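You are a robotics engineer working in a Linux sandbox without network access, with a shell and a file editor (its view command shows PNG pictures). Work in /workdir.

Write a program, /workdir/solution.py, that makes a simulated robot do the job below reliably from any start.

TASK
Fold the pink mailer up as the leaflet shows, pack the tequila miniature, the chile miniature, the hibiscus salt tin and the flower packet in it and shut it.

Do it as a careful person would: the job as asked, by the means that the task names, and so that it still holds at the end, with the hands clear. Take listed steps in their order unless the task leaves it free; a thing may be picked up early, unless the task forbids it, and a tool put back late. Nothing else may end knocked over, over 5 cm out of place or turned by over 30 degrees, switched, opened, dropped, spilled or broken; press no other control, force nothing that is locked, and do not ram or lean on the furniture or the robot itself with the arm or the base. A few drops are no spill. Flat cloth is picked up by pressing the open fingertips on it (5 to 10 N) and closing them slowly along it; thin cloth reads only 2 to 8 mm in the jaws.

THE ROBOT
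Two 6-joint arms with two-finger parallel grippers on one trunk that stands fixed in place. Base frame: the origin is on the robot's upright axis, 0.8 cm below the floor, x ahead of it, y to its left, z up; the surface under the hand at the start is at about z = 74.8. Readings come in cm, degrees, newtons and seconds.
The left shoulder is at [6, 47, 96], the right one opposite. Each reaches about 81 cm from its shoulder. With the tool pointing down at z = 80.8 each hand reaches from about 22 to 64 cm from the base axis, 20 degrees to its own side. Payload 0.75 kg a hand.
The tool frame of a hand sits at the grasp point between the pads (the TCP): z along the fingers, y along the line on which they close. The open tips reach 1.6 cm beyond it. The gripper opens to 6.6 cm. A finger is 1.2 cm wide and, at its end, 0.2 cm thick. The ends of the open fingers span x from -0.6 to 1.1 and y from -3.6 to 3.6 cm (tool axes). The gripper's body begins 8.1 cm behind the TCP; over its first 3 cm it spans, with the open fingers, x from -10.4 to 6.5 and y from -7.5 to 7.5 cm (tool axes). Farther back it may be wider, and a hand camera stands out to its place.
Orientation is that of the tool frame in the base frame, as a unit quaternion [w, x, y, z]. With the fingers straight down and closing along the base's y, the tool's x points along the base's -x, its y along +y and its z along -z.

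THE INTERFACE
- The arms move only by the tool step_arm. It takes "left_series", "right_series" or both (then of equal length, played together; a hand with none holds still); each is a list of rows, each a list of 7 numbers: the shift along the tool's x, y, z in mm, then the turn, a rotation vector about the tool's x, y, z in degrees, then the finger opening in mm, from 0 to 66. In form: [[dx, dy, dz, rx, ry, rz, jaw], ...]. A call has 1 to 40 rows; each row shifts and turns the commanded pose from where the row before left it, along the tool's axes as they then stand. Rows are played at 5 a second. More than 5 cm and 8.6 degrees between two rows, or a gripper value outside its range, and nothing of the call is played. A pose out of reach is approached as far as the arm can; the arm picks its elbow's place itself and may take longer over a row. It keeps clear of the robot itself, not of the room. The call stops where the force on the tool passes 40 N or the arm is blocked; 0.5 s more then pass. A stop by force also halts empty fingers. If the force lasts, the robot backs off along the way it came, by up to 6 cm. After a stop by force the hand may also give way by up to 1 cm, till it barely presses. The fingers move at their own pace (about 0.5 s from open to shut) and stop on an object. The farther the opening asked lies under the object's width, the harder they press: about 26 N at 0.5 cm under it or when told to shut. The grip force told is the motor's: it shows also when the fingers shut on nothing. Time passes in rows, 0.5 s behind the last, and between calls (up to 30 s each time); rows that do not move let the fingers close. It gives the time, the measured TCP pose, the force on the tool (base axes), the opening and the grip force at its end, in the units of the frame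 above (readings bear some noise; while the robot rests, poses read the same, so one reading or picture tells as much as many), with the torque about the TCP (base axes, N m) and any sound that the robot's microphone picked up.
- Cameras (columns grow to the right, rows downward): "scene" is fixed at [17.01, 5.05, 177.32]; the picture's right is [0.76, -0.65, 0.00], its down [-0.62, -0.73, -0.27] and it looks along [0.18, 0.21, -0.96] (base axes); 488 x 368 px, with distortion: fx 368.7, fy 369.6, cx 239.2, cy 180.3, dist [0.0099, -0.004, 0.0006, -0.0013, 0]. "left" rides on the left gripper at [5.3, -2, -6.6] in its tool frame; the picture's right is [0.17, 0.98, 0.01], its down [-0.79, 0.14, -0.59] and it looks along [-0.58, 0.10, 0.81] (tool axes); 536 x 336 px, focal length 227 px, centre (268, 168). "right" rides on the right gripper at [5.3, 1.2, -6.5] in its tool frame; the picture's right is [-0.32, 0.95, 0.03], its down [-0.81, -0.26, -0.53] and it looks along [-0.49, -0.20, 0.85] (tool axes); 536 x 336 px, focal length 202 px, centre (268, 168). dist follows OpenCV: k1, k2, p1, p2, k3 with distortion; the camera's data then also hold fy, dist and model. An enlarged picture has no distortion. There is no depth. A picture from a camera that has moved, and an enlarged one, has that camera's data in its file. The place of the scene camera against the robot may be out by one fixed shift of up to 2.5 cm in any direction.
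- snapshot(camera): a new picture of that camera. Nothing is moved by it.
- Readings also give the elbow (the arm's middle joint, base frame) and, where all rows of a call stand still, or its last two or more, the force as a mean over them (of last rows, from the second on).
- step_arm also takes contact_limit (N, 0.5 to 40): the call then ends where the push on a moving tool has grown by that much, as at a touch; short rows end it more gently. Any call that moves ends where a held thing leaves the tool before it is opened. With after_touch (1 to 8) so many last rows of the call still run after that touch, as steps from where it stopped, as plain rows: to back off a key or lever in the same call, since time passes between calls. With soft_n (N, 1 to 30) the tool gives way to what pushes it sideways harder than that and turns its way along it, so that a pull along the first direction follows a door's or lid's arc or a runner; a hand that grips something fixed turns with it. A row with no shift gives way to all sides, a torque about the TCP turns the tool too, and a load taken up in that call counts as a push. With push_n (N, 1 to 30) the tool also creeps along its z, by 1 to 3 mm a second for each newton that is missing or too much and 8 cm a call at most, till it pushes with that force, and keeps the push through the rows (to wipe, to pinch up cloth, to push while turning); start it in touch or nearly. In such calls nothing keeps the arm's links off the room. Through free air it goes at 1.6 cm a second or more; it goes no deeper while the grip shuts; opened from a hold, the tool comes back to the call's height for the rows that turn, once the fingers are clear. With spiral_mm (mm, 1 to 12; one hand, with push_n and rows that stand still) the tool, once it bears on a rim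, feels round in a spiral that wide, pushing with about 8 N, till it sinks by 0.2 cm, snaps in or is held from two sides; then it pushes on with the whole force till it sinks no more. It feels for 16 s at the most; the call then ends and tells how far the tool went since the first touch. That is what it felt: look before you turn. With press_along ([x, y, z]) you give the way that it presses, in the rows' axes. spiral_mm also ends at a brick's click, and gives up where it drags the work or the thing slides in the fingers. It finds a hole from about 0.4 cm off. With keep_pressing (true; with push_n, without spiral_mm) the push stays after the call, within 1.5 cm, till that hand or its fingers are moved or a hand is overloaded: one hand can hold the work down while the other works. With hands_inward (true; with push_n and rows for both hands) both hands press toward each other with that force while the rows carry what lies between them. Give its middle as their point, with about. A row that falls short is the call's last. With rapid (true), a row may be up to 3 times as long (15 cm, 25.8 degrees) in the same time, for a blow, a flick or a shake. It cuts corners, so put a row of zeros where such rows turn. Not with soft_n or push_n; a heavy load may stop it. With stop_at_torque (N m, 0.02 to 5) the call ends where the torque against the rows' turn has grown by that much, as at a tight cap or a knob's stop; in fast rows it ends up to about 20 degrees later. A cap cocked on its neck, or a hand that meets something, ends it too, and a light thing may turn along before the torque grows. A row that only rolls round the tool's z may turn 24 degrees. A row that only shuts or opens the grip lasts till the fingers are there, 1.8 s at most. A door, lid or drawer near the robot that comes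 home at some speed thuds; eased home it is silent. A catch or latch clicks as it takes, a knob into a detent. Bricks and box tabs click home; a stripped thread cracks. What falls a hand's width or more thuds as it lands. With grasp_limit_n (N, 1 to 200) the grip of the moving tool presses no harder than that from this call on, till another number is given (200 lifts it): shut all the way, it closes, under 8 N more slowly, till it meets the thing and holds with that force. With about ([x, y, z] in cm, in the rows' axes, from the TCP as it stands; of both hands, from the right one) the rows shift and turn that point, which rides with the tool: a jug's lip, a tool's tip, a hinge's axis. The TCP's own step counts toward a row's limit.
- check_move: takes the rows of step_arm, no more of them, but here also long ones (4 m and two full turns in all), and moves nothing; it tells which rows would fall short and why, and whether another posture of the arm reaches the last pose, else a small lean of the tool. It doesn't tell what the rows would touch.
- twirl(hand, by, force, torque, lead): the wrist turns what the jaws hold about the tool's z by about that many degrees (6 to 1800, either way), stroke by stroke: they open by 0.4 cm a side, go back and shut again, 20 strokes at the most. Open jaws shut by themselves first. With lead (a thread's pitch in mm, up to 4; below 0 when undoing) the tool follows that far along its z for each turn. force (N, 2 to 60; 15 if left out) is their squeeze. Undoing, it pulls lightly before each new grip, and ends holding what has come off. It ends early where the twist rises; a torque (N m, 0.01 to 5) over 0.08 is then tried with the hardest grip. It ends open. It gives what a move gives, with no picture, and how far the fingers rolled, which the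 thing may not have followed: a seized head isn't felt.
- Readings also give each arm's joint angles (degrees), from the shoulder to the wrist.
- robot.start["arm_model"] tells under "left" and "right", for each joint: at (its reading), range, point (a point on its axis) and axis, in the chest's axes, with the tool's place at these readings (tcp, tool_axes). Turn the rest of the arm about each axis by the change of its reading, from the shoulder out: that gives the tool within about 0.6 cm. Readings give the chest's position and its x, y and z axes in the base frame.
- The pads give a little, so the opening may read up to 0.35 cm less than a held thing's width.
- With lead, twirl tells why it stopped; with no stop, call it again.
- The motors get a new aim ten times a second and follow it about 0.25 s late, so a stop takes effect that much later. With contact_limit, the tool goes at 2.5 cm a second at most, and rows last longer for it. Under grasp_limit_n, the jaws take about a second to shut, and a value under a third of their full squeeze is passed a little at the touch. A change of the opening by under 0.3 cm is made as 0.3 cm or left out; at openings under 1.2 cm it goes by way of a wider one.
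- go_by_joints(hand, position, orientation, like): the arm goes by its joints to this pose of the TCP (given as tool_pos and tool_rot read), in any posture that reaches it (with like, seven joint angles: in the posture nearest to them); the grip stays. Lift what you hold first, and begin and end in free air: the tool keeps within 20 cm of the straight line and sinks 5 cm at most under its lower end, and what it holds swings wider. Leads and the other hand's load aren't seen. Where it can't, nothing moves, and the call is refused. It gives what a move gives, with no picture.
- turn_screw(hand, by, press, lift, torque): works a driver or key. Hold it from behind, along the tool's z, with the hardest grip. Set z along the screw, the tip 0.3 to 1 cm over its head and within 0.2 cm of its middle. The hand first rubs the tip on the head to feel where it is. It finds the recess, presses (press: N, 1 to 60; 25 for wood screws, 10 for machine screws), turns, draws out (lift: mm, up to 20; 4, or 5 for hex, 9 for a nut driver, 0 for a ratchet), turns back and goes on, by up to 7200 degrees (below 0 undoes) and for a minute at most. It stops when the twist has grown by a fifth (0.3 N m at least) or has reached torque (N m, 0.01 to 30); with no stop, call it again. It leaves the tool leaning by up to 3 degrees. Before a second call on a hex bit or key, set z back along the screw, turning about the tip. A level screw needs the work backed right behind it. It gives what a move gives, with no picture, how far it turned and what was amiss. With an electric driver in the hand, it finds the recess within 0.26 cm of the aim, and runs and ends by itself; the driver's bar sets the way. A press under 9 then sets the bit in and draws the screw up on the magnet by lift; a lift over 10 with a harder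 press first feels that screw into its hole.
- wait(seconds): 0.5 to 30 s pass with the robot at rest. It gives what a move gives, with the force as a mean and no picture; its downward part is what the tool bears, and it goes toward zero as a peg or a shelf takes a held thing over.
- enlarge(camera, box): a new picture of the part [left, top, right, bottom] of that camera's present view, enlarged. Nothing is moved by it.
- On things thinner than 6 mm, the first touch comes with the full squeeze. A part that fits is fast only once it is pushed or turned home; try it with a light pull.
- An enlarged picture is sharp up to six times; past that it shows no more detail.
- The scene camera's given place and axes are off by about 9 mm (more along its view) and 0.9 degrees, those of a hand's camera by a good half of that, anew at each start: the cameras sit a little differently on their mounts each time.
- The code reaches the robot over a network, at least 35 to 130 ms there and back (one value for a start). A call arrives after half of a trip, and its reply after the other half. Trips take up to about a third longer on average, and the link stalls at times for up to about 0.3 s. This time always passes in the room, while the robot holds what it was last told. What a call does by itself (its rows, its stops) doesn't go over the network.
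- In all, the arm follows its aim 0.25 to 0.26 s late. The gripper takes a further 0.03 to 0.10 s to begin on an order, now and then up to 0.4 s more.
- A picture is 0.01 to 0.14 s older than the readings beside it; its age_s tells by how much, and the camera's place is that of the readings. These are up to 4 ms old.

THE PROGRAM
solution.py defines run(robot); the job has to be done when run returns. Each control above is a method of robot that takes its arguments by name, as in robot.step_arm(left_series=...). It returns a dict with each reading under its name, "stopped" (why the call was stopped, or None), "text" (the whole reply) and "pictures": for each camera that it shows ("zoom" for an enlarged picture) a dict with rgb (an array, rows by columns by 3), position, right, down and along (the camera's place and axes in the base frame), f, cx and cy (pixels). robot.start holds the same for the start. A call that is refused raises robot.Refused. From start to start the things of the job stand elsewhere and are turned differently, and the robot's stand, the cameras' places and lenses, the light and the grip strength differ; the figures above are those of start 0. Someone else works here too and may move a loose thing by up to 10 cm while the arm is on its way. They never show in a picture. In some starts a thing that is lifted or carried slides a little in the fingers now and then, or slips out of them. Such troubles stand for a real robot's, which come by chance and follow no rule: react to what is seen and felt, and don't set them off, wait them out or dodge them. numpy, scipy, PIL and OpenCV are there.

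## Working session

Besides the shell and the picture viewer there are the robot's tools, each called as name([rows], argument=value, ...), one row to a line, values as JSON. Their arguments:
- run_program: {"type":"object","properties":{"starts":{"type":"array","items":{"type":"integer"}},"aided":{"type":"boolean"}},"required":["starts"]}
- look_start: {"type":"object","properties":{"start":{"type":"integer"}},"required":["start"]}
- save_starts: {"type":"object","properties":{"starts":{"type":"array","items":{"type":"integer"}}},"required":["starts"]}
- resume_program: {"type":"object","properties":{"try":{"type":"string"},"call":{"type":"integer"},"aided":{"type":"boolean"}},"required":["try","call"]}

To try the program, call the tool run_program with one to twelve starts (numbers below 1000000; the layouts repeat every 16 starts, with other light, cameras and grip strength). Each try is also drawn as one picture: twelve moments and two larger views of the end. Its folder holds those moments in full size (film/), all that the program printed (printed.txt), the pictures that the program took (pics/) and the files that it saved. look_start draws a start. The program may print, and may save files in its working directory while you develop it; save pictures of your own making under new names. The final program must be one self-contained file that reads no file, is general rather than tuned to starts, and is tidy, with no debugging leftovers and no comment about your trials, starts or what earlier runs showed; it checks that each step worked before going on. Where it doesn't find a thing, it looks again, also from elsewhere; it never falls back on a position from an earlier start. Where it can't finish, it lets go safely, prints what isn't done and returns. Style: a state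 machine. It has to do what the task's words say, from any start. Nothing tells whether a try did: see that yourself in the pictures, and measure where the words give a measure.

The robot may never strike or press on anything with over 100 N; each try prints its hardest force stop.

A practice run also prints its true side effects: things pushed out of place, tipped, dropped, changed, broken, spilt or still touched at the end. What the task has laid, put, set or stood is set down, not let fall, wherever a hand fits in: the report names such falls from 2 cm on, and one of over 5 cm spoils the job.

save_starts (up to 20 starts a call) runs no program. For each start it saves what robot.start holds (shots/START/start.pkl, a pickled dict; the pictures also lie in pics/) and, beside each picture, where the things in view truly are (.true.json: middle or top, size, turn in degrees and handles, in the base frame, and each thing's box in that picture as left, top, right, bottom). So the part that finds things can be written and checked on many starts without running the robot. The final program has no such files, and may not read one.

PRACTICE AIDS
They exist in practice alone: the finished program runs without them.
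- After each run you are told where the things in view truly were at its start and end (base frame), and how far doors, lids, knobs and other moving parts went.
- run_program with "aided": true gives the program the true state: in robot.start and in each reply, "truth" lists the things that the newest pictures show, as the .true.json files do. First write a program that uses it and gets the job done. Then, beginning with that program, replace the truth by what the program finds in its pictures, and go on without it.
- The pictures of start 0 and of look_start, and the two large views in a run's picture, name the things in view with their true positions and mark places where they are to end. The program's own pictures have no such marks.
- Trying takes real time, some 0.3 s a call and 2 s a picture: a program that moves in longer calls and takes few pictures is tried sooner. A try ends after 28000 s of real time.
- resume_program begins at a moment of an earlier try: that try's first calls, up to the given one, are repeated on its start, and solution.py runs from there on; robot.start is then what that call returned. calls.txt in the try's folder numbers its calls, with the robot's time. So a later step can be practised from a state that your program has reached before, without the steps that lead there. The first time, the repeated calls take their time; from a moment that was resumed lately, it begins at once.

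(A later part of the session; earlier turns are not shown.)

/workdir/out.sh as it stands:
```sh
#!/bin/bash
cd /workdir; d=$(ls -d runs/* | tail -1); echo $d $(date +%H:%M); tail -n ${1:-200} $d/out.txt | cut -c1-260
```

resume_program(try="007_start6", call=40, aided=true)

```text
start 6: the program ran to its end; ended at 140 s after 41 calls; force stops 0; side effects: kit box is still touched; picture: runs/009_start6/film.png
truly, at the start (base frame, cm): pink mailer middle [33.6, 8.9, 74.7], turned -71.0 degrees; tequila miniature middle [23.4, -11.4, 75.5], turned 0.0 degrees; pink mailer inside top [34.0, 9.0, 74.9], turned -71.0 degrees; chile miniature middle [33.5, 52.6, 75.5], turned 29.0 degrees; hibiscus salt tin middle [56.0, 29.7, 75.4], turned 24.0 degrees; flower packet middle [50.0, -9.4, 75.5], turned -162.0 degrees; pink mailer right outer wall middle [37.9, -3.3, 74.7], turned to -0.0 degrees (shut 90.0, open 0.0); pink mailer right wall top middle [39.0, -6.5, 74.7], turned to 0.0 degrees (shut 90.0, open 0.0); pink mailer right front ear middle [29.3, -5.5, 74.7], turned to -0.0 degrees (shut 90.0, open 0.0); pink mailer right inner wall middle [40.1, -9.7, 74.7], turned to 0.0 degrees (shut 90.0, open 0.0); pink mailer right back ear middle [45.9, 0.3, 74.7], turned to 0.0 degrees (shut 90.0, open 0.0); pink mailer front wall middle [25.2, 5.9, 74.7], turned to 0.0 degrees (shut 90.0, open 0.0); pink mailer back wall middle [42.1, 11.8, 74.7], turned to -0.0 degrees (shut 90.0, open 0.0); pink mailer right lid wing middle [54.1, 4.4, 74.7], turned to 0.0 degrees (shut 90.0, open 0.0); pink mailer left inner wall middle [27.1, 27.4, 74.7], turned to 0.0 degrees (shut 90.0, open 0.0); pink mailer left back ear middle [37.9, 23.2, 74.7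], turned to 0.0 degrees (shut 90.0, open 0.0)
truly, at the end (base frame, cm): pink mailer middle [33.7, 8.8, 74.7], turned -71.0 degrees; tequila miniature middle [23.4, -11.4, 75.5], turned 0.0 degrees; pink mailer inside top [34.1, 8.9, 74.9], turned -71.0 degrees; chile miniature middle [33.5, 52.6, 75.5], turned 29.0 degrees; hibiscus salt tin middle [56.0, 29.7, 75.4], turned 24.0 degrees; flower packet middle [50.0, -9.4, 75.5], turned -162.0 degrees; pink mailer right outer wall middle [37.9, -3.4, 74.7], turned to 0.0 degrees (shut 90.0, open 0.0); pink mailer back wall middle [42.2, 11.7, 74.7], turned to 0.0 degrees (shut 90.0, open 0.0); pink mailer front wall middle [25.3, 5.9, 74.7], turned to 0.0 degrees (shut 90.0, open 0.0); pink mailer left lid wing middle [47.0, 25.0, 74.7], turned to -0.0 degrees (shut 90.0, open 0.0); pink mailer right back ear middle [46.0, 0.2, 74.7], turned to 0.0 degrees (shut 90.0, open 0.0); pink mailer right front ear middle [29.3, -5.5, 74.7], turned to 0.0 degrees (shut 90.0, open 0.0); pink mailer right wall top middle [39.0, -6.6, 74.7], turned to -0.0 degrees (shut 90.0, open 0.0); pink mailer left back ear middle [38.1, 23.1, 74.7], turned to 0.0 degrees (shut 90.0, open 0.0); pink mailer right inner wall middle [40.1, -9.7, 74.7], turned to -0.0 degrees (shut 90.0, open 0.0); pink mailer left outer wall middle [29.5, 21.0, 74.7], turned to -0.0 degrees (shut 90.0, open 0.0)
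truly, parts that move: pink mailer right outer wall turns from 90 (shut) to 0 (open) degrees: -0 at the start, -0 to -0 on the way, 0 at the end; pink mailer right wall top turns from 90 (shut) to 0 (open) degrees: 0 at the start, 0 to 0 on the way, -0 at the end; pink mailer right front ear turns from 90 (shut) to 0 (open) degrees: -0 at the start, -0 to -0 on the way, 0 at the end; pink mailer right inner wall turns from 90 (shut) to 0 (open) degrees: 0 at the start, 0 to 0 on the way, -0 at the end; pink mailer right back ear turns from 90 (shut) to 0 (open) degrees: 0 at the start, 0 to 0 on the way, 0 at the end; pink mailer front wall turns from 90 (shut) to 0 (open) degrees: 0 at the start, 0 to 0 on the way, 0 at the end; pink mailer back wall turns from 90 (shut) to 0 (open) degrees: -0 at the start, -0 to -0 on the way, 0 at the end; pink mailer right lid wing turns from 90 (shut) to 0 (open) degrees: 0 at the start, 0 to 0 on the way, 0 at the end
```

```bash
cd /workdir; ./out.sh; ./sheet.py last : 4 400
```

```text
runs/009_start6 01:28
resumed surveyed [(array([ 34.17,  42.88, 106.77]), [34.17, 42.87, 106.78]), (array([ 24.28, -23.47, 109.51]), [24.29, -23.46, 109.53])]
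goto right [60.95 45.7  61.5   1.04 57.87 -3.89]
[45 88s] hold: r [3.9 0.3 0.2] e[-0.1  0.3  0.2] |  | [33.6, 8.9, 74.7] -71.0 0
goto left [ 31.07  -1.5  149.34  25.58  22.54  27.5 ]
[51 97s] B down: l [-22.9   0.1  -0.2] e[0.1 0.1 0.1] r [3.9 0.3 0.2] e[-0.1  0.3  0.2] |  | [33.6, 8.9, 74.7] -71.0 0
[52 98s] B in: l [-22.6   0.2  -0.1] e[0.1 0.2 0.1] r [3.9 0.3 0.2] e[-0.1  0.3  0.2] |  | [33.6, 8.9, 74.7] -71.0 0
[-1.9  5.   1.8]
[54 99s] B: l [-22.6   0.2  -0.1] e[0.1 0.2 0.1] r [4.  0.3 0.2] e[-0.   0.3  0.2] |  | [33.6, 8.8, 74.7] -71.0 0
[55 100s] B lift 5: l [-22.2   0.4   0.5] e[0.5 0.4 0.2] r [4.  0.3 0.2] e[0.  0.3 0.2] |  | [33.6, 8.8, 74.7] -71.0 0
[56 102s] B lift 10: l [-22.    0.3   1.1] e[0.7 0.3 0.3] r [4.  0.3 0.2] e[0.  0.3 0.2] |  | [33.6, 8.8, 74.7] -71.0 0
[57 104s] B lift 20: l [-21.9   0.3   2. ] e[0.5 0.3 0.2] r [4.  0.3 0.2] e[0.  0.3 0.2] |  | [33.6, 8.8, 74.7] -71.0 0
[58 105s] B lift 30: l [-21.6   0.3   2.9] e[0.3 0.3 0.1] r [4.  0.3 0.2] e[0.  0.3 0.2] |  | [33.6, 8.8, 74.7] -71.0 0
[59 107s] B lift 40: l [-21.1   0.2   3.8] e[0.2 0.2 0.1] r [4.  0.3 0.2] e[0.  0.3 0.2] |  | [33.6, 8.8, 74.7] -71.0 0
[61 107s] B: l [-21.1   0.2   3.8] e[0.2 0.2 0.1] r [4.  0.3 0.2] e[0.  0.3 0.2] |  | [33.6, 8.8, 74.7] -71.0 0
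[63 110s] released: l [-24.7   0.1   7.1] e[0.  0.1 0.1] r [4.  0.3 0.2] e[0.  0.3 0.2] |  | [33.6, 8.8, 74.7] -71.0 0
goto left [ 18.04  25.86 105.05  18.19  41.34  24.45]
[68 117s] W down: l [-14.3  19.3  -0.2] e[0.  0.1 0.1] r [4.  0.3 0.2] e[-0.   0.3  0.2] |  | [33.6, 8.8, 74.7] -71.0 0
[69 118s] W in: l [-13.9  19.1  -0.1] e[ 0.1 -0.1  0.1] r [4.  0.3 0.2] e[-0.   0.3  0.2] |  | [33.6, 8.8, 74.7] -71.0 0
[-7.5  5.8  4.4]
[71 119s] W: l [-13.8  19.2  -0.1] e[0.2 0.  0.1] r [4.  0.3 0.2] e[0.  0.3 0.2] |  | [33.7, 8.8, 74.7] -71.0 0
[72 120s] W lift 5: l [-13.3  19.    0.4] e[ 0.7 -0.2  0.1] r [4.  0.3 0.2] e[0.  0.3 0.2] |  | [33.7, 8.8, 74.7] -71.0 0
[73 121s] W lift 10: l [-13.3  19.    0.7] e[ 0.6 -0.2 -0. ] r [4.  0.3 0.2] e[0.  0.3 0.2] |  | [33.7, 8.8, 74.7] -71.0 0
[74 123s] W lift 20: l [-13.2  18.9   1.4] e[ 0.5 -0.3 -0.2] r [4.  0.3 0.2] e[0.  0.3 0.2] |  | [33.7, 8.8, 74.7] -71.0 0
[75 125s] W lift 30: l [-12.9  18.9   2.1] e[ 0.5 -0.3 -0.3] r [4.  0.3 0.2] e[0.  0.3 0.2] |  | [33.7, 8.8, 74.7] -71.0 0
[76 126s] W lift 40: l [-12.5  18.9   2.8] e[ 0.3 -0.3 -0.3] r [4.  0.3 0.2] e[0.  0.3 0.2] |  | [33.7, 8.8, 74.7] -71.0 0
[78 126s] W: l [-12.5  18.9   2.8] e[ 0.3 -0.3 -0.3] r [4.  0.3 0.2] e[0.  0.3 0.2] |  | [33.7, 8.8, 74.7] -71.0 0
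[80 129s] released: l [-15.9  19.1   6.8] e[ 0.1 -0.1 -0.2] r [4.  0.3 0.2] e[0.  0.3 0.2] |  | [33.7, 8.8, 74.7] -71.0 0
[81 140s] later: l [-15.9  19.1   6.8] e[ 0.1 -0.1 -0.2] r [4.  0.3 0.2] e[0.  0.3 0.2] |  | [33.7, 8.8, 74.7] -71.0 0
/workdir/runs/009_start6 8
```

View /workdir/v/a.png

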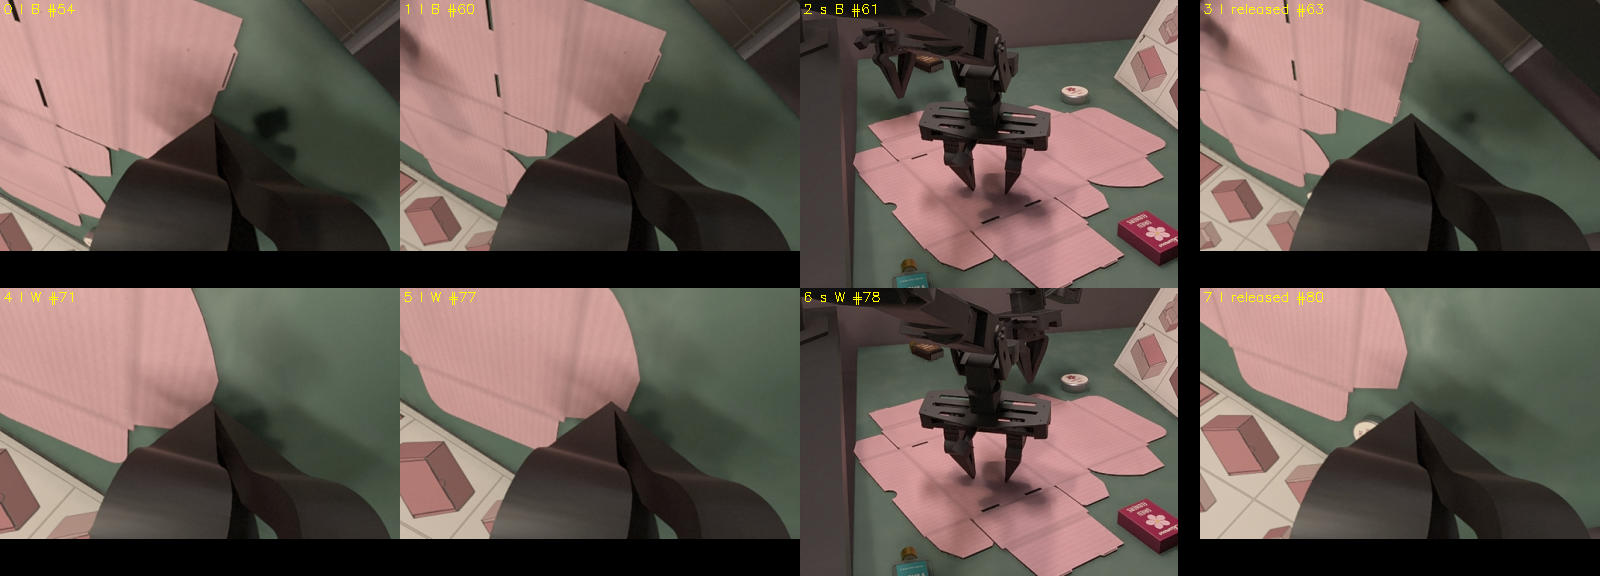

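```bash
cd /workdir && ls && cat src/10_geometry.py src/20_arms.py
```

```text
__pycache__
dev
mk.sh
out.sh
pics
runs
sheet.py
shots
solution.py
src
start0
v
import math

import cv2
import numpy as np
from scipy.optimize import least_squares
from scipy.spatial.transform import Rotation

# ---------------------------------------------------------------- geometry (cm, degrees)

HANDS = ('left', 'right')
X, Y, Z = np.eye(3)
inv = np.linalg.inv
norm = np.linalg.norm


class Trouble(Exception):
    """A step could not be carried out."""


def vec(*v):
    return np.array(v, float)


def unit(v):
    return np.asarray(v, float) / norm(v)


def sin(deg):
    return np.sin(np.radians(deg))


def cos(deg):
    return np.cos(np.radians(deg))


def heading(v):
    return math.degrees(math.atan2(v[1], v[0]))


def wrap(deg, period=360):
    return (deg + period / 2) % period - period / 2


def rot(turn):
    """Rotation matrix of a rotation vector."""
    return cv2.Rodrigues(np.radians(np.asarray(turn, float)))[0]


def turn_of(R):
    return np.degrees(Rotation.from_matrix(R).as_rotvec())


def pose(p=(0, 0, 0), R=np.eye(3)):
    T = np.eye(4)
    T[:3, :3], T[:3, 3] = R, p
    return T


def flat_pose(x, y, z, yaw):
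    return pose((x, y, z), rot(Z * yaw))


def twist(x):
    return pose(x[:3], rot(x[3:6]))


def untwist(T):
    return np.r_[T[:3, 3], turn_of(T[:3, :3])]


def apply(T, points):
    return np.asarray(points, float) @ T[:3, :3].T + T[:3, 3]


def shifted(T, by):
    return pose(T[:3, 3] + by, T[:3, :3])


def between(A, B, step, turn):
    """Poses after A up to B, at most step cm and turn degrees apart."""
    d, w = B[:3, 3] - A[:3, 3], turn_of(A[:3, :3].T @ B[:3, :3])
    n = max(1, math.ceil(norm(d) / step), math.ceil(norm(w) / turn))
    return [pose(A[:3, 3] + d * t, A[:3, :3] @ rot(w * t)) for t in np.arange(1, n + 1) / n]


def orthonormal(M):
    u, _, v = np.linalg.svd(M)
    return u @ v


class Chain:
    """Kinematics of one arm, from its six joints to the point between the fingertips."""

    USED = [0, 1, 3, 4, 5, 6]
    TIP = pose((0.25, 0, 1.6))

    def __init__(self, model, chest):
        self.at = np.array(model['at'])[self.USED]
        self.low, self.high = (np.array(model['range'])[self.USED] + [3, -3]).T
        self.points = np.array(model['point'])[self.USED] + chest
        self.axes = np.array([unit(a) for a in np.array(model['axis'])[self.USED]])
        self.end = pose(model['tcp'] + chest, orthonormal(np.array(model['tool_axes']).T)) @ self.TIP

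    def links(self, q):
        R, p, axes, points = np.eye(3), np.zeros(3), [], []
        for axis, point, angle in zip(self.axes, self.points, q - self.at):
            axes.append(R @ axis)
            points.append(R @ point + p)
            R = R @ rot(axis * angle)
            p = points[-1] - R @ point
        return pose(p, R) @ self.end, np.array(axes), np.array(points)

    def fk(self, q):
        return self.links(q)[0]

    def ik(self, T, q):
        """Joint angles near q that reach T, and what they miss it by."""
        for _ in range(30):
            F, axes, points = self.links(q)
            miss = np.r_[T[:3, 3] - F[:3, 3], 20 * cv2.Rodrigues(T[:3, :3] @ F[:3, :3].T)[0][:, 0]]
            if norm(miss) < 0.005:
                break
            J = np.vstack([np.cross(axes, F[:3, 3] - points).T, 20 * axes.T])
            step = np.degrees(J.T @ np.linalg.solve(J @ J.T + 0.2 * np.eye(6), miss))
            q = np.clip(q + step * min(1, 25 / abs(step).max()), self.low, self.high)
        return q, norm(miss)


# ---------------------------------------------------------------- the arms

DOWN = np.diag([-1.0, 1.0, -1.0])
STIFFNESS = vec(200, 385, 330, 40, 80, 15)    # N m per radian
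REST = {'left': vec(8, -15, 105, 0, 88, 0), 'right': vec(52, -15, 100, 0, 88, 0)}


class Arm:
    """One arm: its calibration, what it was last told and where it is."""

    def __init__(self, hand, start):
        self.hand = hand
        self.side = -1 if hand == 'left' else 1
        self.chain = Chain(start['arm_model'][hand], np.array(start['chest position']))
        self.shoulder = self.chain.points[1]
        self.offset = np.zeros(6)                             # true joint angles less read ones
        self.mount_error = np.zeros(6)
        self.play = vec(0.25, 0.62, 0.42, 0.22, 0.15, 0.3)    # how far friction holds a joint back
        self.bias = vec(0, -0.3, 0.05, 0.1, -0.1, -0.05)      # how far it sags
        self.lead = np.zeros(6)                               # share of the play taken up, -1 to 1
        self.push = np.zeros(3)
        self.jaw = 6.6
        self.read(start)
        self.mount = inv(self.chain.fk(self.q)) @ camera_pose(start['pictures'][hand])
        self.resync()

    def read(self, reply):
        w, x, y, z = reply[self.hand + '_tool_rot']
        self.reading = pose(reply[self.hand + '_tool_pos'], Rotation.from_quat([x, y, z, w]).as_matrix())
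        self.q = self.chain.ik(self.reading @ Chain.TIP, np.array(reply[self.hand + '_joint angles'])[Chain.USED])[0]
        self.opening = reply[self.hand + '_opening']
        self.force = np.array(reply[self.hand + '_contact_force'])

    def resync(self):
        self.told, self.goal = self.reading, self.q + self.offset
        self.lead, self.push = np.zeros(6), np.zeros(3)

    @property
    def tip(self):
        return self.chain.fk(self.q + self.offset)

    @property
    def aim(self):
        return self.chain.fk(self.goal)

    def camera(self, picture, q=None):
        q = self.q if q is None else q
        return self.chain.fk(q + self.offset) @ inv(self.chain.fk(q)) @ camera_pose(picture) @ twist(self.mount_error)

    def strain(self, q):
        """How far beyond q the joints must be told to go for the tip to push with self.push."""
        F, axes, points = self.chain.links(q)
        return np.degrees(np.cross(axes, F[:3, 3] - points) @ self.push / 100 / STIFFNESS)

    def solve(self, T, near=None):
        """Joint angles for T with the wrist bent the usual way, or None."""
        bearing = -self.side * -heading(T[:3, 3] - 21 * T[:3, 2] - self.shoulder)
        q = vec(bearing, 20, 90, 0, 60, 0) if near is None else near
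        if near is None:
            F = self.chain.fk(q)
            q[5] = np.clip(self.side * heading(F[:3, :3].T @ T[:3, 0]), -160, 160)
        q, miss = self.chain.ik(T, q)
        return q if miss < 0.05 else None

    def line(self, poses, jaw=None, step=1.0, turn=6.0, after=None):
        """Rows (joint angles, opening) that take the tip straight from pose to pose."""
        q, opening = after[-1] if after else (self.goal, self.jaw)
        rows, at = list(after or []), self.chain.fk(q)
        for T in poses:
            for S in between(at, T, step, turn):
                q, miss = self.chain.ik(S, q)
                if miss > 0.3:
                    raise Trouble('the %s hand cannot reach %s' % (self.hand, np.round(S[:3, 3], 1)))
                rows.append((q, opening if jaw is None else jaw))
            at = T
        return rows

    def swing(self, q, jaw=None, after=None):
        """Rows that take the joints evenly to q."""
        q0, opening = after[-1] if after else (self.goal, self.jaw)
        marks = [self.chain.fk(q0 + (q - q0) * t) for t in np.linspace(0, 1, 9)]
        steps = np.array([untwist(inv(a) @ b) for a, b in zip(marks, marks[1:])])
        n = max(1, math.ceil(8 * max(norm(steps[:, :3], axis=1).max() / 3, norm(steps[:, 3:], axis=1).max() / 7.5)))
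        return list(after or []) + [(q0 + (q - q0) * t, opening if jaw is None else jaw) for t in np.arange(1, n + 1) / n]

    def targets(self, rows):
        """The poses to ask for so that friction and sag leave the joints on the rows."""
        out = []
        for q, jaw in rows:
            self.lead = np.clip(self.lead + 5 * (q - self.goal) / self.play, -1, 1)
            self.goal, self.jaw = q, jaw
            out.append((self.chain.fk(q - self.offset + self.bias + self.lead * self.play + self.strain(q)) @ inv(Chain.TIP), jaw))
        return out


class Body:
    """Both arms and the link to the robot."""

    def __init__(self, robot):
        self.robot = robot
        self.left, self.right = self.arms = [Arm(hand, robot.start) for hand in HANDS]
        self.heard = ''

    def take(self, reply):
        for arm in self.arms:
            arm.read(reply)
        self.heard += reply['text']

    def play(self, plan, **options):
        """Play {arm: rows} together."""
        count = max(len(rows) for rows in plan.values())
        targets = {arm: arm.targets(rows + rows[-1:] * (count - len(rows))) for arm, rows in plan.items()}
        series = {arm: [] for arm in plan}
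        for i in range(count):
            parts = max(len(between(arm.told, targets[arm][i][0], 4.8, 8.4)) for arm in plan)
            for arm in plan:
                T, jaw = targets[arm][i]
                for left in range(parts, 0, -1):
                    step = untwist(inv(arm.told) @ T) / left
                    arm.told = arm.told @ twist(step)
                    series[arm].append([float(v) for v in (*step[:3] * 10, *step[3:], min(66, max(0, jaw * 10)))])
        for first in range(0, len(next(iter(series.values()))), 40):
            reply = self.robot.step_arm(**{arm.hand + '_series': rows[first:first + 40] for arm, rows in series.items()}, **options)
            self.take(reply)
            if reply['stopped']:
                for arm in plan:
                    arm.resync()
                raise Trouble(reply['stopped'])

    def move(self, arm, *poses, jaw=None, step=1.0, turn=6.0, **options):
        self.play({arm: arm.line(poses, jaw, step, turn)}, **options)

    def grip(self, arm, jaw, **options):
        self.play({arm: [(arm.goal, jaw)] * 2}, **options)

    def settle(self, *arms):
        """In free air: learn the joints' sag from what they still miss, and make it good."""
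        for _ in range(3):
            off = [arm for arm in arms if norm(arm.tip[:3, 3] - arm.aim[:3, 3]) > 0.15]
            if not off:
                break
            for arm in off:
                miss = np.clip(arm.goal - arm.offset - arm.q, -1, 1)
                arm.bias = np.clip(arm.bias + 0.5 * miss * abs(arm.lead), -2, 2)
                arm.lead = np.clip(arm.lead + 5 * miss / arm.play, -1, 1)
            self.play({arm: [(arm.goal, arm.jaw)] for arm in off})

    def rest(self, *arms):
        self.play({arm: arm.swing(REST[arm.hand]) for arm in arms or self.arms})

    def picture(self, camera):
        return self.robot.snapshot(camera=camera)['pictures'][camera]
```

```bash
cd /workdir && cat src/30_blank.py src/50_job.py dev/hooks.py dev/x2.py mk.sh out.sh sheet.py
```

```text
# ---------------------------------------------------------------- the flat blank
# Mailer frame: origin on the middle of the floor's upper face, x to the right wall, y to the lid, z up.

HALF_OUTLINE = [
    (0, -10.97), (0.55, -11.12), (0.97, -11.55), (1.12, -12.08), (9.6, -12.08), (9.6, -11.9), (12.58, -11.72),
    (15.1, -10.3), (15.1, -6.7), (14.72, -6.3), (14.72, -6.1), (16.15, -6.1), (16.15, -5.68), (22.7, -5.37),
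    (22.7, -4.32), (23, -4.08), (23, -2.2), (22.7, -1.95), (22.7, 1.95), (23, 2.2), (23, 4.08), (22.7, 4.32),
    (22.7, 5.37), (16.15, 5.68), (16.15, 6.1), (14.72, 6.1), (14.72, 6.3), (15.1, 6.7), (15.1, 10.3),
    (12.58, 11.72), (9.6, 11.9), (9.6, 12.18), (8.85, 12.18), (8.85, 12.45), (9.65, 12.58), (10.3, 12.87),
    (11.38, 13.63), (12.3, 14.62), (13.22, 15.92), (14.02, 17.27), (14.02, 21.15), (8.85, 23.05), (8.85, 23.7),
    (8.33, 23.7), (8.33, 27), (8.15, 27.9), (7.6, 28.6), (7.1, 28.95), (6.2, 29.2)]
OUTLINE = np.array(HALF_OUTLINE + [(-x, y) for x, y in HALF_OUTLINE[:0:-1]])
SLOTS = [vec(x, y) + [(-0.23, -1.25), (-0.23, 1.25), (0.23, 1.25), (0.23, -1.25)]
         for x in (-9.27, 9.27) for y in (-3.13, 3.13)]
CARD = 0.3


def rim(loops, step=0.5):
    """Points along closed polygons, with their outward normals."""
    points, normals = [], []
    for loop in loops:
        for a, b in zip(loop, np.roll(loop, -1, 0)):
            length = norm(b - a)
            if length > 0.55:
                n = max(1, int(length / step))
                points += [(*(a + (b - a) * t), 0) for t in (np.arange(n) + 0.5) / n]
                normals += [((b - a)[1] / length, (a - b)[0] / length, 0)] * n
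    return np.array(points), np.array(normals)


RIM, RIM_NORMALS = rim([OUTLINE] + SLOTS)


def camera_pose(picture):
    return pose(picture['position'], orthonormal(np.column_stack([picture[k] for k in ('right', 'down', 'along')])))


def pixels(picture, points):
    """Array coordinates (column, row) of points given in the camera's frame."""
    depth = np.maximum(points[..., 2], 1e-2)
    x, y = points[..., 0] / depth, points[..., 1] / depth
    if 'dist' in picture:
        k1, k2, p1, p2, k3 = picture['dist']
        x, y = np.clip(x, -3, 3), np.clip(y, -3, 3)
        r = np.minimum(x * x + y * y, 2)
        x, y = x * k + 2 * p1 * x * y + p2 * (r + 2 * x * x), y * k + p1 * (r + 2 * y * y) + 2 * p2 * x * y
    return np.stack([picture['cx'] - 0.5 + picture['f'] * x, picture['cy'] - 0.5 + picture.get('fy', picture['f']) * y], -1)


def sample(image, at):
    at = np.clip(at, -1e4, 1e4).astype(np.float32)
    return cv2.remap(image, at[..., 0], at[..., 1], cv2.INTER_LINEAR)


def smooth(picture, sigma=0.7):
    return cv2.GaussianBlur(picture['rgb'].astype(np.float32), (0, 0), sigma)


def search_blank(picture, camera, level, near=None):
    """Rough pose of the flat blank: its outline matched against the picture laid flat on the table."""
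    image = smooth(picture, 1.2)
    redness = (image[..., 0] - image[..., 1]) / (image[..., 0] + image[..., 1] + 10)
    evidence = ((redness > 0.11) & (image[..., 0] > 75)).astype(np.float32) - ((redness < 0.02) & (image[..., 1] > 35))
    centre, reach, yaws = vec(40, 15), 60, np.arange(0, 360, 4)
    if near is not None:
        centre, reach, yaws = near[:2, 3], 32 + 14, heading(near[:3, 0]) + np.arange(-24, 25, 3)
    ticks = np.arange(-reach, reach + 1.0)
    grid = np.stack([*np.meshgrid(ticks + centre[0], ticks + centre[1]), np.full((len(ticks),) * 2, level)], -1)
    plan = sample(evidence, pixels(picture, apply(inv(camera), grid)))
    best = (-np.inf, None)
    for yaw in yaws:
        shape = np.zeros((65, 65), np.float32)
        cv2.fillPoly(shape, [np.round((OUTLINE @ rot(Z * yaw)[:2, :2].T + 32) * 16).astype(np.int32)], 1, shift=4)
        shape = 2 * shape - cv2.dilate(shape, np.ones((9, 9)))
        _, score, _, at = cv2.minMaxLoc(cv2.matchTemplate(plan, shape, cv2.TM_CCORR))
        if score > best[0]:
            best = (score, flat_pose(*(centre + at + 32 - reach), level, yaw))
    return best[1]


def fit_blank(picture, T, reaches=(20, 12, 7, 4, 3)):
    """Refine T, the flat blank's pose in the camera's frame, on its rim.

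    Gives the pose, how many rim points agree with it, and the information matrix of the pose."""
    image = smooth(picture)
    red, green = image[..., 0] - image[..., 1], image[..., 1].copy()
    size = vec(*red.shape[::-1])
    for reach in reaches:
        at = pixels(picture, apply(T, RIM))
        along = pixels(picture, apply(T, RIM + 0.05 * np.cross(Z, RIM_NORMALS))) - at
        out = pixels(picture, apply(T, RIM + 0.05 * RIM_NORMALS)) - at
        normal = along[:, ::-1] * [1, -1] / (norm(along, axis=1)[:, None] + 1e-9)
        normal *= np.sign((normal * out).sum(1))[:, None]
        ticks = np.arange(-reach - 3, reach + 3.1, 0.5)
        probes = at[:, None] + ticks[None, :, None] * normal[:, None]
        r, g = sample(red, probes), sample(green, probes)
        ticks, drop = ticks[6:-6], np.maximum(r[:, 4:-8] - r[:, 8:-4], 0)
        inside = ((probes[:, 6:-6] > 4) & (probes[:, 6:-6] < size - 5)).all(-1)
        strength = drop * (r[:, 12:] < 8) * (r[:, :-12] > 20) * (g[:, 12:] > 30) * inside
        peak = np.argmax(strength * np.exp(-0.5 * (ticks / reach) ** 2), 1)
        seen = (strength[np.arange(len(peak)), peak] > 10) & (apply(T, RIM)[:, 2] > 3)
        if seen.sum() < 25:
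            return T, 0, np.zeros((6, 6))
        window = np.clip(peak[:, None] + np.arange(-3, 4), 0, len(ticks) - 1)
        weight = np.take_along_axis(drop, window, 1) ** 2 + 1e-9
        found = (at + normal * ((weight * ticks[window]).sum(1) / weight.sum(1))[:, None])[seen]

        def misses(x):
            return np.r_[((pixels(picture, apply(T @ twist(x), RIM[seen])) - found) * normal[seen]).sum(1), 0.03 * x]

        fit = least_squares(misses, np.zeros(6), loss='cauchy', f_scale=max(0.5, reach / 6), max_nfev=15)
        T = T @ twist(fit.x)
    return T, int((abs(fit.fun[:-6]) < 0.5).sum()), fit.jac.T @ fit.jac


def viewpoints(arm, picture, blank, count):
    """Varied postures from which the hand's camera sees much of the blank's rim."""
    rng, options = np.random.default_rng(1), []
    rows, columns = picture['rgb'].shape[:2]
    for _ in range(1500):
        p = vec(rng.uniform(28, 44), rng.uniform(0, 32) if arm.side < 0 else rng.uniform(-14, 14), blank[2, 3] + rng.uniform(7, 20))
        R = rot(Z * heading(p - arm.shoulder)) @ rot(X * rng.uniform(-35, 35)) @ rot(Y * rng.uniform(-40, 15)) @ DOWN @ rot(Z * rng.uniform(-160, 160))
        at = pixels(picture, apply(inv(pose(p, R) @ arm.mount) @ blank, RIM))
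        if ((at > 10) & (at < [columns - 10, rows / 2])).all(1).sum() > 95:
            q = arm.solve(pose(p, R))
            if q is not None and q[4] > 20 and q[2] > 25 and abs(q[3]) < 65 and abs(q[5]) < 165:
                options.append(q)
                if len(options) == 80:
                    break
    if len(options) < count:
        raise Trouble('the %s hand cannot look at the mailer' % arm.hand)
    options = np.array(options)
    scaled = options / options.std(0)
    chosen = [int(np.argmin(options[:, 5]))]
    while len(chosen) < count:
        chosen.append(int(np.argmax(norm(scaled[:, None] - scaled[chosen], axis=2).min(1))))
    return sorted(options[chosen], key=lambda q: q[5])


def calibrate(arms, views, blank):
    """Joint offsets, camera mounts and the blank's pose from views (arm, q, picture, pose seen, information)."""
    floor = np.diag(vec(0.04, 0.04, 0.04, 0.05, 0.05, 0.05) ** 2)
    weights = [np.linalg.cholesky(inv(inv(info + 1e-6 * np.eye(6)) + floor)).T for *_, info in views]
    spread = np.r_[np.tile([1.5, 0.6, 0.6, 3.5, 1.5, 3.5, 0.4, 0.4, 0.6, 0.3, 0.3, 0.3], 2), 5, 5, 2, 10]

    def misses(x):
        for arm, part in zip(arms, (x[:12], x[12:24])):
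            arm.offset, arm.mount_error = part[:6].copy(), part[6:].copy()
        B = blank @ flat_pose(*x[24:])
        return np.concatenate([W @ untwist(inv(arm.camera(picture, q) @ seen) @ B)
                               for (arm, q, picture, seen, _), W in zip(views, weights)] + [x / spread])

    before = [arm.offset for arm in arms]
    start = np.concatenate([np.r_[arm.offset, arm.mount_error] for arm in arms] + [np.zeros(4)])
    fit = least_squares(misses, start, loss='soft_l1', f_scale=2, x_scale=spread, max_nfev=25)
    worst = abs(misses(fit.x)[:-28]).reshape(-1, 6).max(1)
    for arm, offset in zip(arms, before):
        arm.goal = arm.goal + arm.offset - offset
    return blank @ flat_pose(*fit.x[24:]), worst


# ---------------------------------------------------------------- the job

class Job(Body):
    """The state machine: each state does one step, checks it and names the next."""

    def survey(self):
        """Find the blank and use it to calibrate both arms and all three cameras."""
        self.rest()
        scene = self.picture('scene')
        camera = camera_pose(scene)
        seen, agree, _ = fit_blank(scene, inv(camera) @ search_blank(scene, camera, 74.6))
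        rough = camera @ seen
        self.box = flat_pose(*rough[:2, 3], 74.6, heading(rough[:3, 0]))
        note('scene', agree, untwist(self.box))
        views = []
        for arm in self.arms:
            lags = []
            for q in viewpoints(arm, self.robot.start['pictures'][arm.hand], self.box, 9):
                before = arm.goal
                self.play({arm: arm.swing(q) + [(q, arm.jaw)]})
                lags.append((np.sign(q - before) * (abs(q - before) > 2), arm.goal - arm.offset + arm.bias + arm.lead * arm.play - arm.q))
                picture = self.picture(arm.hand)
                camera = arm.camera(picture)
                fits = [fit_blank(picture, inv(camera) @ guess) for guess in (self.box, search_blank(picture, camera, self.box[2, 3], self.box))]
                T, agree, info = max(fits, key=lambda fit: fit[1])
                note(arm.hand, q, [f[1] for f in fits])
                if agree >= 60:
                    views.append((arm, arm.q, picture, T, info))
            for j in range(6):
                rows = np.array([(abs(way[j]), way[j], abs(way[j]) * lag[j]) for way, lag in lags] + [(1, 0, arm.bias[j]), (0, 2, 2 * arm.play[j])])
                arm.bias[j], play = np.linalg.lstsq(rows[:, :2], rows[:, 2], rcond=None)[0]
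                arm.play[j] = max(0.1, play)
            self.rest(arm)
            self.box, worst = calibrate(self.arms, views, self.box)
            note('cal', untwist(self.box), worst)
        for arm in self.arms:
            note(arm.hand, 'off', arm.offset, 'mount', arm.mount_error, 'bias', arm.bias, 'play', arm.play)
        self.scene_fix = self.box @ inv(rough)
        self.table = self.box[2, 3] - CARD
        return 'next'

# ---- development only
import pickle, os, time, traceback, glob
np.set_printoptions(precision=2,suppress=True,linewidth=220)
_OUT=None; LOG=[]
def note(*a):
    global _OUT
    if _OUT is None: _OUT=open('out.txt','w')
    print(*[round(x,2) if isinstance(x,float) else x for x in a],file=_OUT,flush=True)
class Spy:
    def __init__(s,robot): s.r=robot; s.start=robot.start; s.Refused=robot.Refused; s.n=0; s.truth={}; s.fresh={}; s.clock=0; s.tag=''; s.job=None; s.eat(robot.start)
    def eat(s,r):
        s.clock=r.get('clock',s.clock); s.fresh={t['name'].replace('pink mailer ',''):t for t in r.get('truth') or []}; s.truth.update(s.fresh)
    def __getattr__(s,name):
        def call(**k):
            s.n+=1; r=getattr(s.r,name)(**k); s.eat(r)
            for l in r['text'].split('\n'):
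                if not l.startswith(('left','right','clock','chest','stops so')) and name not in('snapshot','enlarge') : note('   >>',s.n,l)
            for c,p in (r.get('pictures') or {}).items():
                j=s.job; cam=k.get('camera',c)
                LOG.append(dict(tag=f'{s.tag} #{s.n}',cam=cam,pic=p,truth=dict(s.fresh),box=getattr(j,'box',None),fix=getattr(j,'scene_fix',None),
                   arms={a.hand:dict(q=a.q+a.offset,tip=a.tip,opening=a.opening,camera=a.camera(p) if a.hand==cam else None) for a in j.arms}))
            return r
        return call
def short(n): return ''.join(w[0] for w in n.split()).upper() if n!='lid' else 'LID'
def angles(j): return ' '.join(f"{short(n)}={t['now']:.0f}" for n,t in sorted(j.robot.fresh.items()) if 'now' in t and abs(t['now'])>=1)
def state(j,tag=''):
    B=inv(j.box); t=j.robot.fresh.get('pink mailer')
    note(f'[{j.robot.n} {j.robot.clock:.0f}s] {tag}:',*[f"{a.hand[0]} {apply(B,a.tip[:3,3]).round(1)} e{(B[:3,:3]@(a.tip[:3,3]-a.aim[:3,3])).round(1)}" for a in j.arms if abs(a.goal-REST[a.hand]).max()>8],'|',angles(j),'|',*((t['centre'],t['yaw'],t['tilt']) if t else ()))
def peek(j,tag,cams=('scene',),at=(0,3,4),half=25):
    old=j.robot.tag; j.robot.tag=tag; fresh={}
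    for c in cams:
        if c=='scene':
            sc=j.robot.start['pictures']['scene']; C=inv(j.scene_fix@camera_pose(sc)); p=apply(C@j.box,at); u=pixels(sc,p); w=half*sc['f']/p[2]
            j.robot.enlarge(camera='scene',box=[int(v) for v in np.clip([u[0]-w,u[1]-w*.75,u[0]+w,u[1]+w*.75],0,[488,368,488,368])])
        else: j.robot.snapshot(camera=c)
        fresh.update(j.robot.fresh)
    j.robot.fresh=fresh; state(j,tag); j.robot.tag=old
def ori(az,el,roll=0): return rot(Z*az)@rot(Y*(el-90))@DOWN@rot(Z*roll)
def at(j,p,R,off=(0,0,0)): return j.box@pose(p,R)@pose(-vec(*off))
def goto(j,arm,T,jaw=None,seed=None):
    q=arm.solve(T,seed); note('goto',arm.hand,q); j.play({arm:arm.swing(q,jaw)})
def hold(j,arm,p,R,F=12,jaw=4):
    goto(j,arm,at(j,vec(*p)+8*Z,R),jaw); j.move(arm,at(j,vec(*p)+.6*Z,R)); j.settle(arm); j.move(arm,at(j,p,R),step=.3); arm.push=-F*Z; j.move(arm,arm.aim); state(j,'hold')
def unhold(j,arm,up=10):
    arm.push=0*Z; j.move(arm,shifted(arm.aim,up*Z))
def keep(j,name):
    d=dict(j.__dict__); r=d.pop('robot'); arms=[dict(a.__dict__,chain=None) for a in d.pop('arms')]; d.pop('left'); d.pop('right')
    pickle.dump((d,arms,r.start,name),open(f'ck_{r.n}.pkl','wb')); note(f'=== {name} at call {r.n}, {r.clock:.0f}s, cpu {time.process_time():.0f}')
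def restore(robot,path):
    d,arms,start,name=pickle.load(open(path,'rb')); now=robot.start; robot.start=start; robot.n=int(path.split('_')[-1][:-4])
    j=Job(robot); j.__dict__.update(d)
    for a,s in zip(j.arms,arms): s.pop('chain'); a.__dict__.update(s)
    note('resumed',name,[ (a.reading[:3,3],now.get(a.hand+'_tool_pos')) for a in j.arms])
    return j,name
def run(robot):
    robot=Spy(robot)
    try:
        j,name=restore(robot,RESUME) if RESUME else (Job(robot),'survey')
        robot.job=j; experiment(j,name)
    except Exception: note(traceback.format_exc())
    finally:
        for e in LOG: e['pic']=dict(e['pic'])
        pickle.dump(LOG,open('log.pkl','wb'))
def experiment(j,name):
    L,Rr=j.arms
    hold(j,Rr,(4,0,0),ori(135,75,0))
    def trial(tag,edge,w,R,jaw,off,seed=None,top=40):
        e=vec(*edge,0)
        goto(j,L,at(j,e+[-.3,0,5],R,off),jaw,seed); j.move(L,at(j,e+[-.3,0,.4],R,off)); j.settle(L)
        j.move(L,at(j,e+[-.3,0,-.3],R,off),step=.2); state(j,tag+' down')
        j.move(L,at(j,e+[0,0,-.2],R,off),step=.2); state(j,tag+' in')
        L.push=j.box[:3,:3]@vec(6,0,0); j.move(L,L.aim); note(L.force)
        peek(j,tag,['left'])
        for a in (5,10,20,30,top):
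            L.push=j.box[:3,:3]@vec(6*cos(a),0,-6*sin(a))
            j.move(L,at(j,e+[w*(1-cos(a)),0,-.2+w*sin(a)],R,off),step=.2); state(j,f'{tag} lift {a}')
        peek(j,tag,['left','scene'])
        L.push=0*Z
        j.move(L,at(j,e+[-2,0,4],R,off),at(j,e+[-2,0,7],R,off)); peek(j,'released',['left'])
    trial('B',(-22.7,0),6,ori(0,75,-90),0,(0,0,0))
    trial('W',(-14.02,19.2),5.2,ori(0,75,-90),0,(0,0,0))
    j.robot.wait(seconds=10); state(j,'later')
#!/bin/bash
# mk.sh experiment.py [run call]
cd /workdir; { cat src/*.py dev/hooks.py dev/$1; if [ -n "$2" ]; then echo "RESUME='$(ls -d /workdir/runs/$2*)/ck_$3.pkl'"; else echo "RESUME=None"; fi; } > solution.py; python3 -m py_compile solution.py
#!/bin/bash
cd /workdir; d=$(ls -d runs/* | tail -1); echo $d $(date +%H:%M); tail -n ${1:-200} $d/out.txt | cut -c1-260
#!/usr/bin/env python3
# usage: sheet.py RUNDIR|last[-n] indices(a:b,c) cols width
import sys,glob,pickle,cv2,numpy as np
def rundir(a):
    if a.startswith('last'): return sorted(glob.glob('/workdir/runs/*'))[-1+int(a[4:] or 0)]
    return glob.glob(f'/workdir/runs/{int(a):03d}_*')[0]
if __name__=='__main__':
    d=rundir(sys.argv[1]); L=pickle.load(open(d+'/log.pkl','rb'))
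    idx=[]
    for s in sys.argv[2].split(','):
        if ':' in s: idx+=list(range(len(L)))[slice(*[int(x) if x else None for x in s.split(':')])]
        elif s.lstrip('-').isdigit(): idx.append(int(s)%len(L))
        else: idx+=[i for i,e in enumerate(L) if s in e['tag']+' '+e['cam']]
    cols=int(sys.argv[3]); w=int(sys.argv[4]); h=int(w*.72)
    ims=[]
    for i in idx:
        im=L[i]['pic']['rgb'][...,::-1]; im=(255*(im/255.)**.75).astype(np.uint8)
        k=min(w/im.shape[1],h/im.shape[0]); im=cv2.resize(im,None,fx=k,fy=k,interpolation=cv2.INTER_AREA if k<1 else cv2.INTER_CUBIC)
        o=np.zeros((h,w,3),np.uint8); o[:im.shape[0],:im.shape[1]]=im[:h,:w]
        cv2.putText(o,f"{i} {L[i]['cam'][0]} {L[i]['tag']}",(3,13),0,.45,(0,255,255),1); ims.append(o)
    while len(ims)%cols: ims.append(ims[0]*0)
    cv2.imwrite(sys.argv[5] if len(sys.argv)>5 else '/workdir/v/a.png',np.vstack([np.hstack(ims[r:r+cols]) for r in range(0,len(ims),cols)]))
    print(d,len(L))
```

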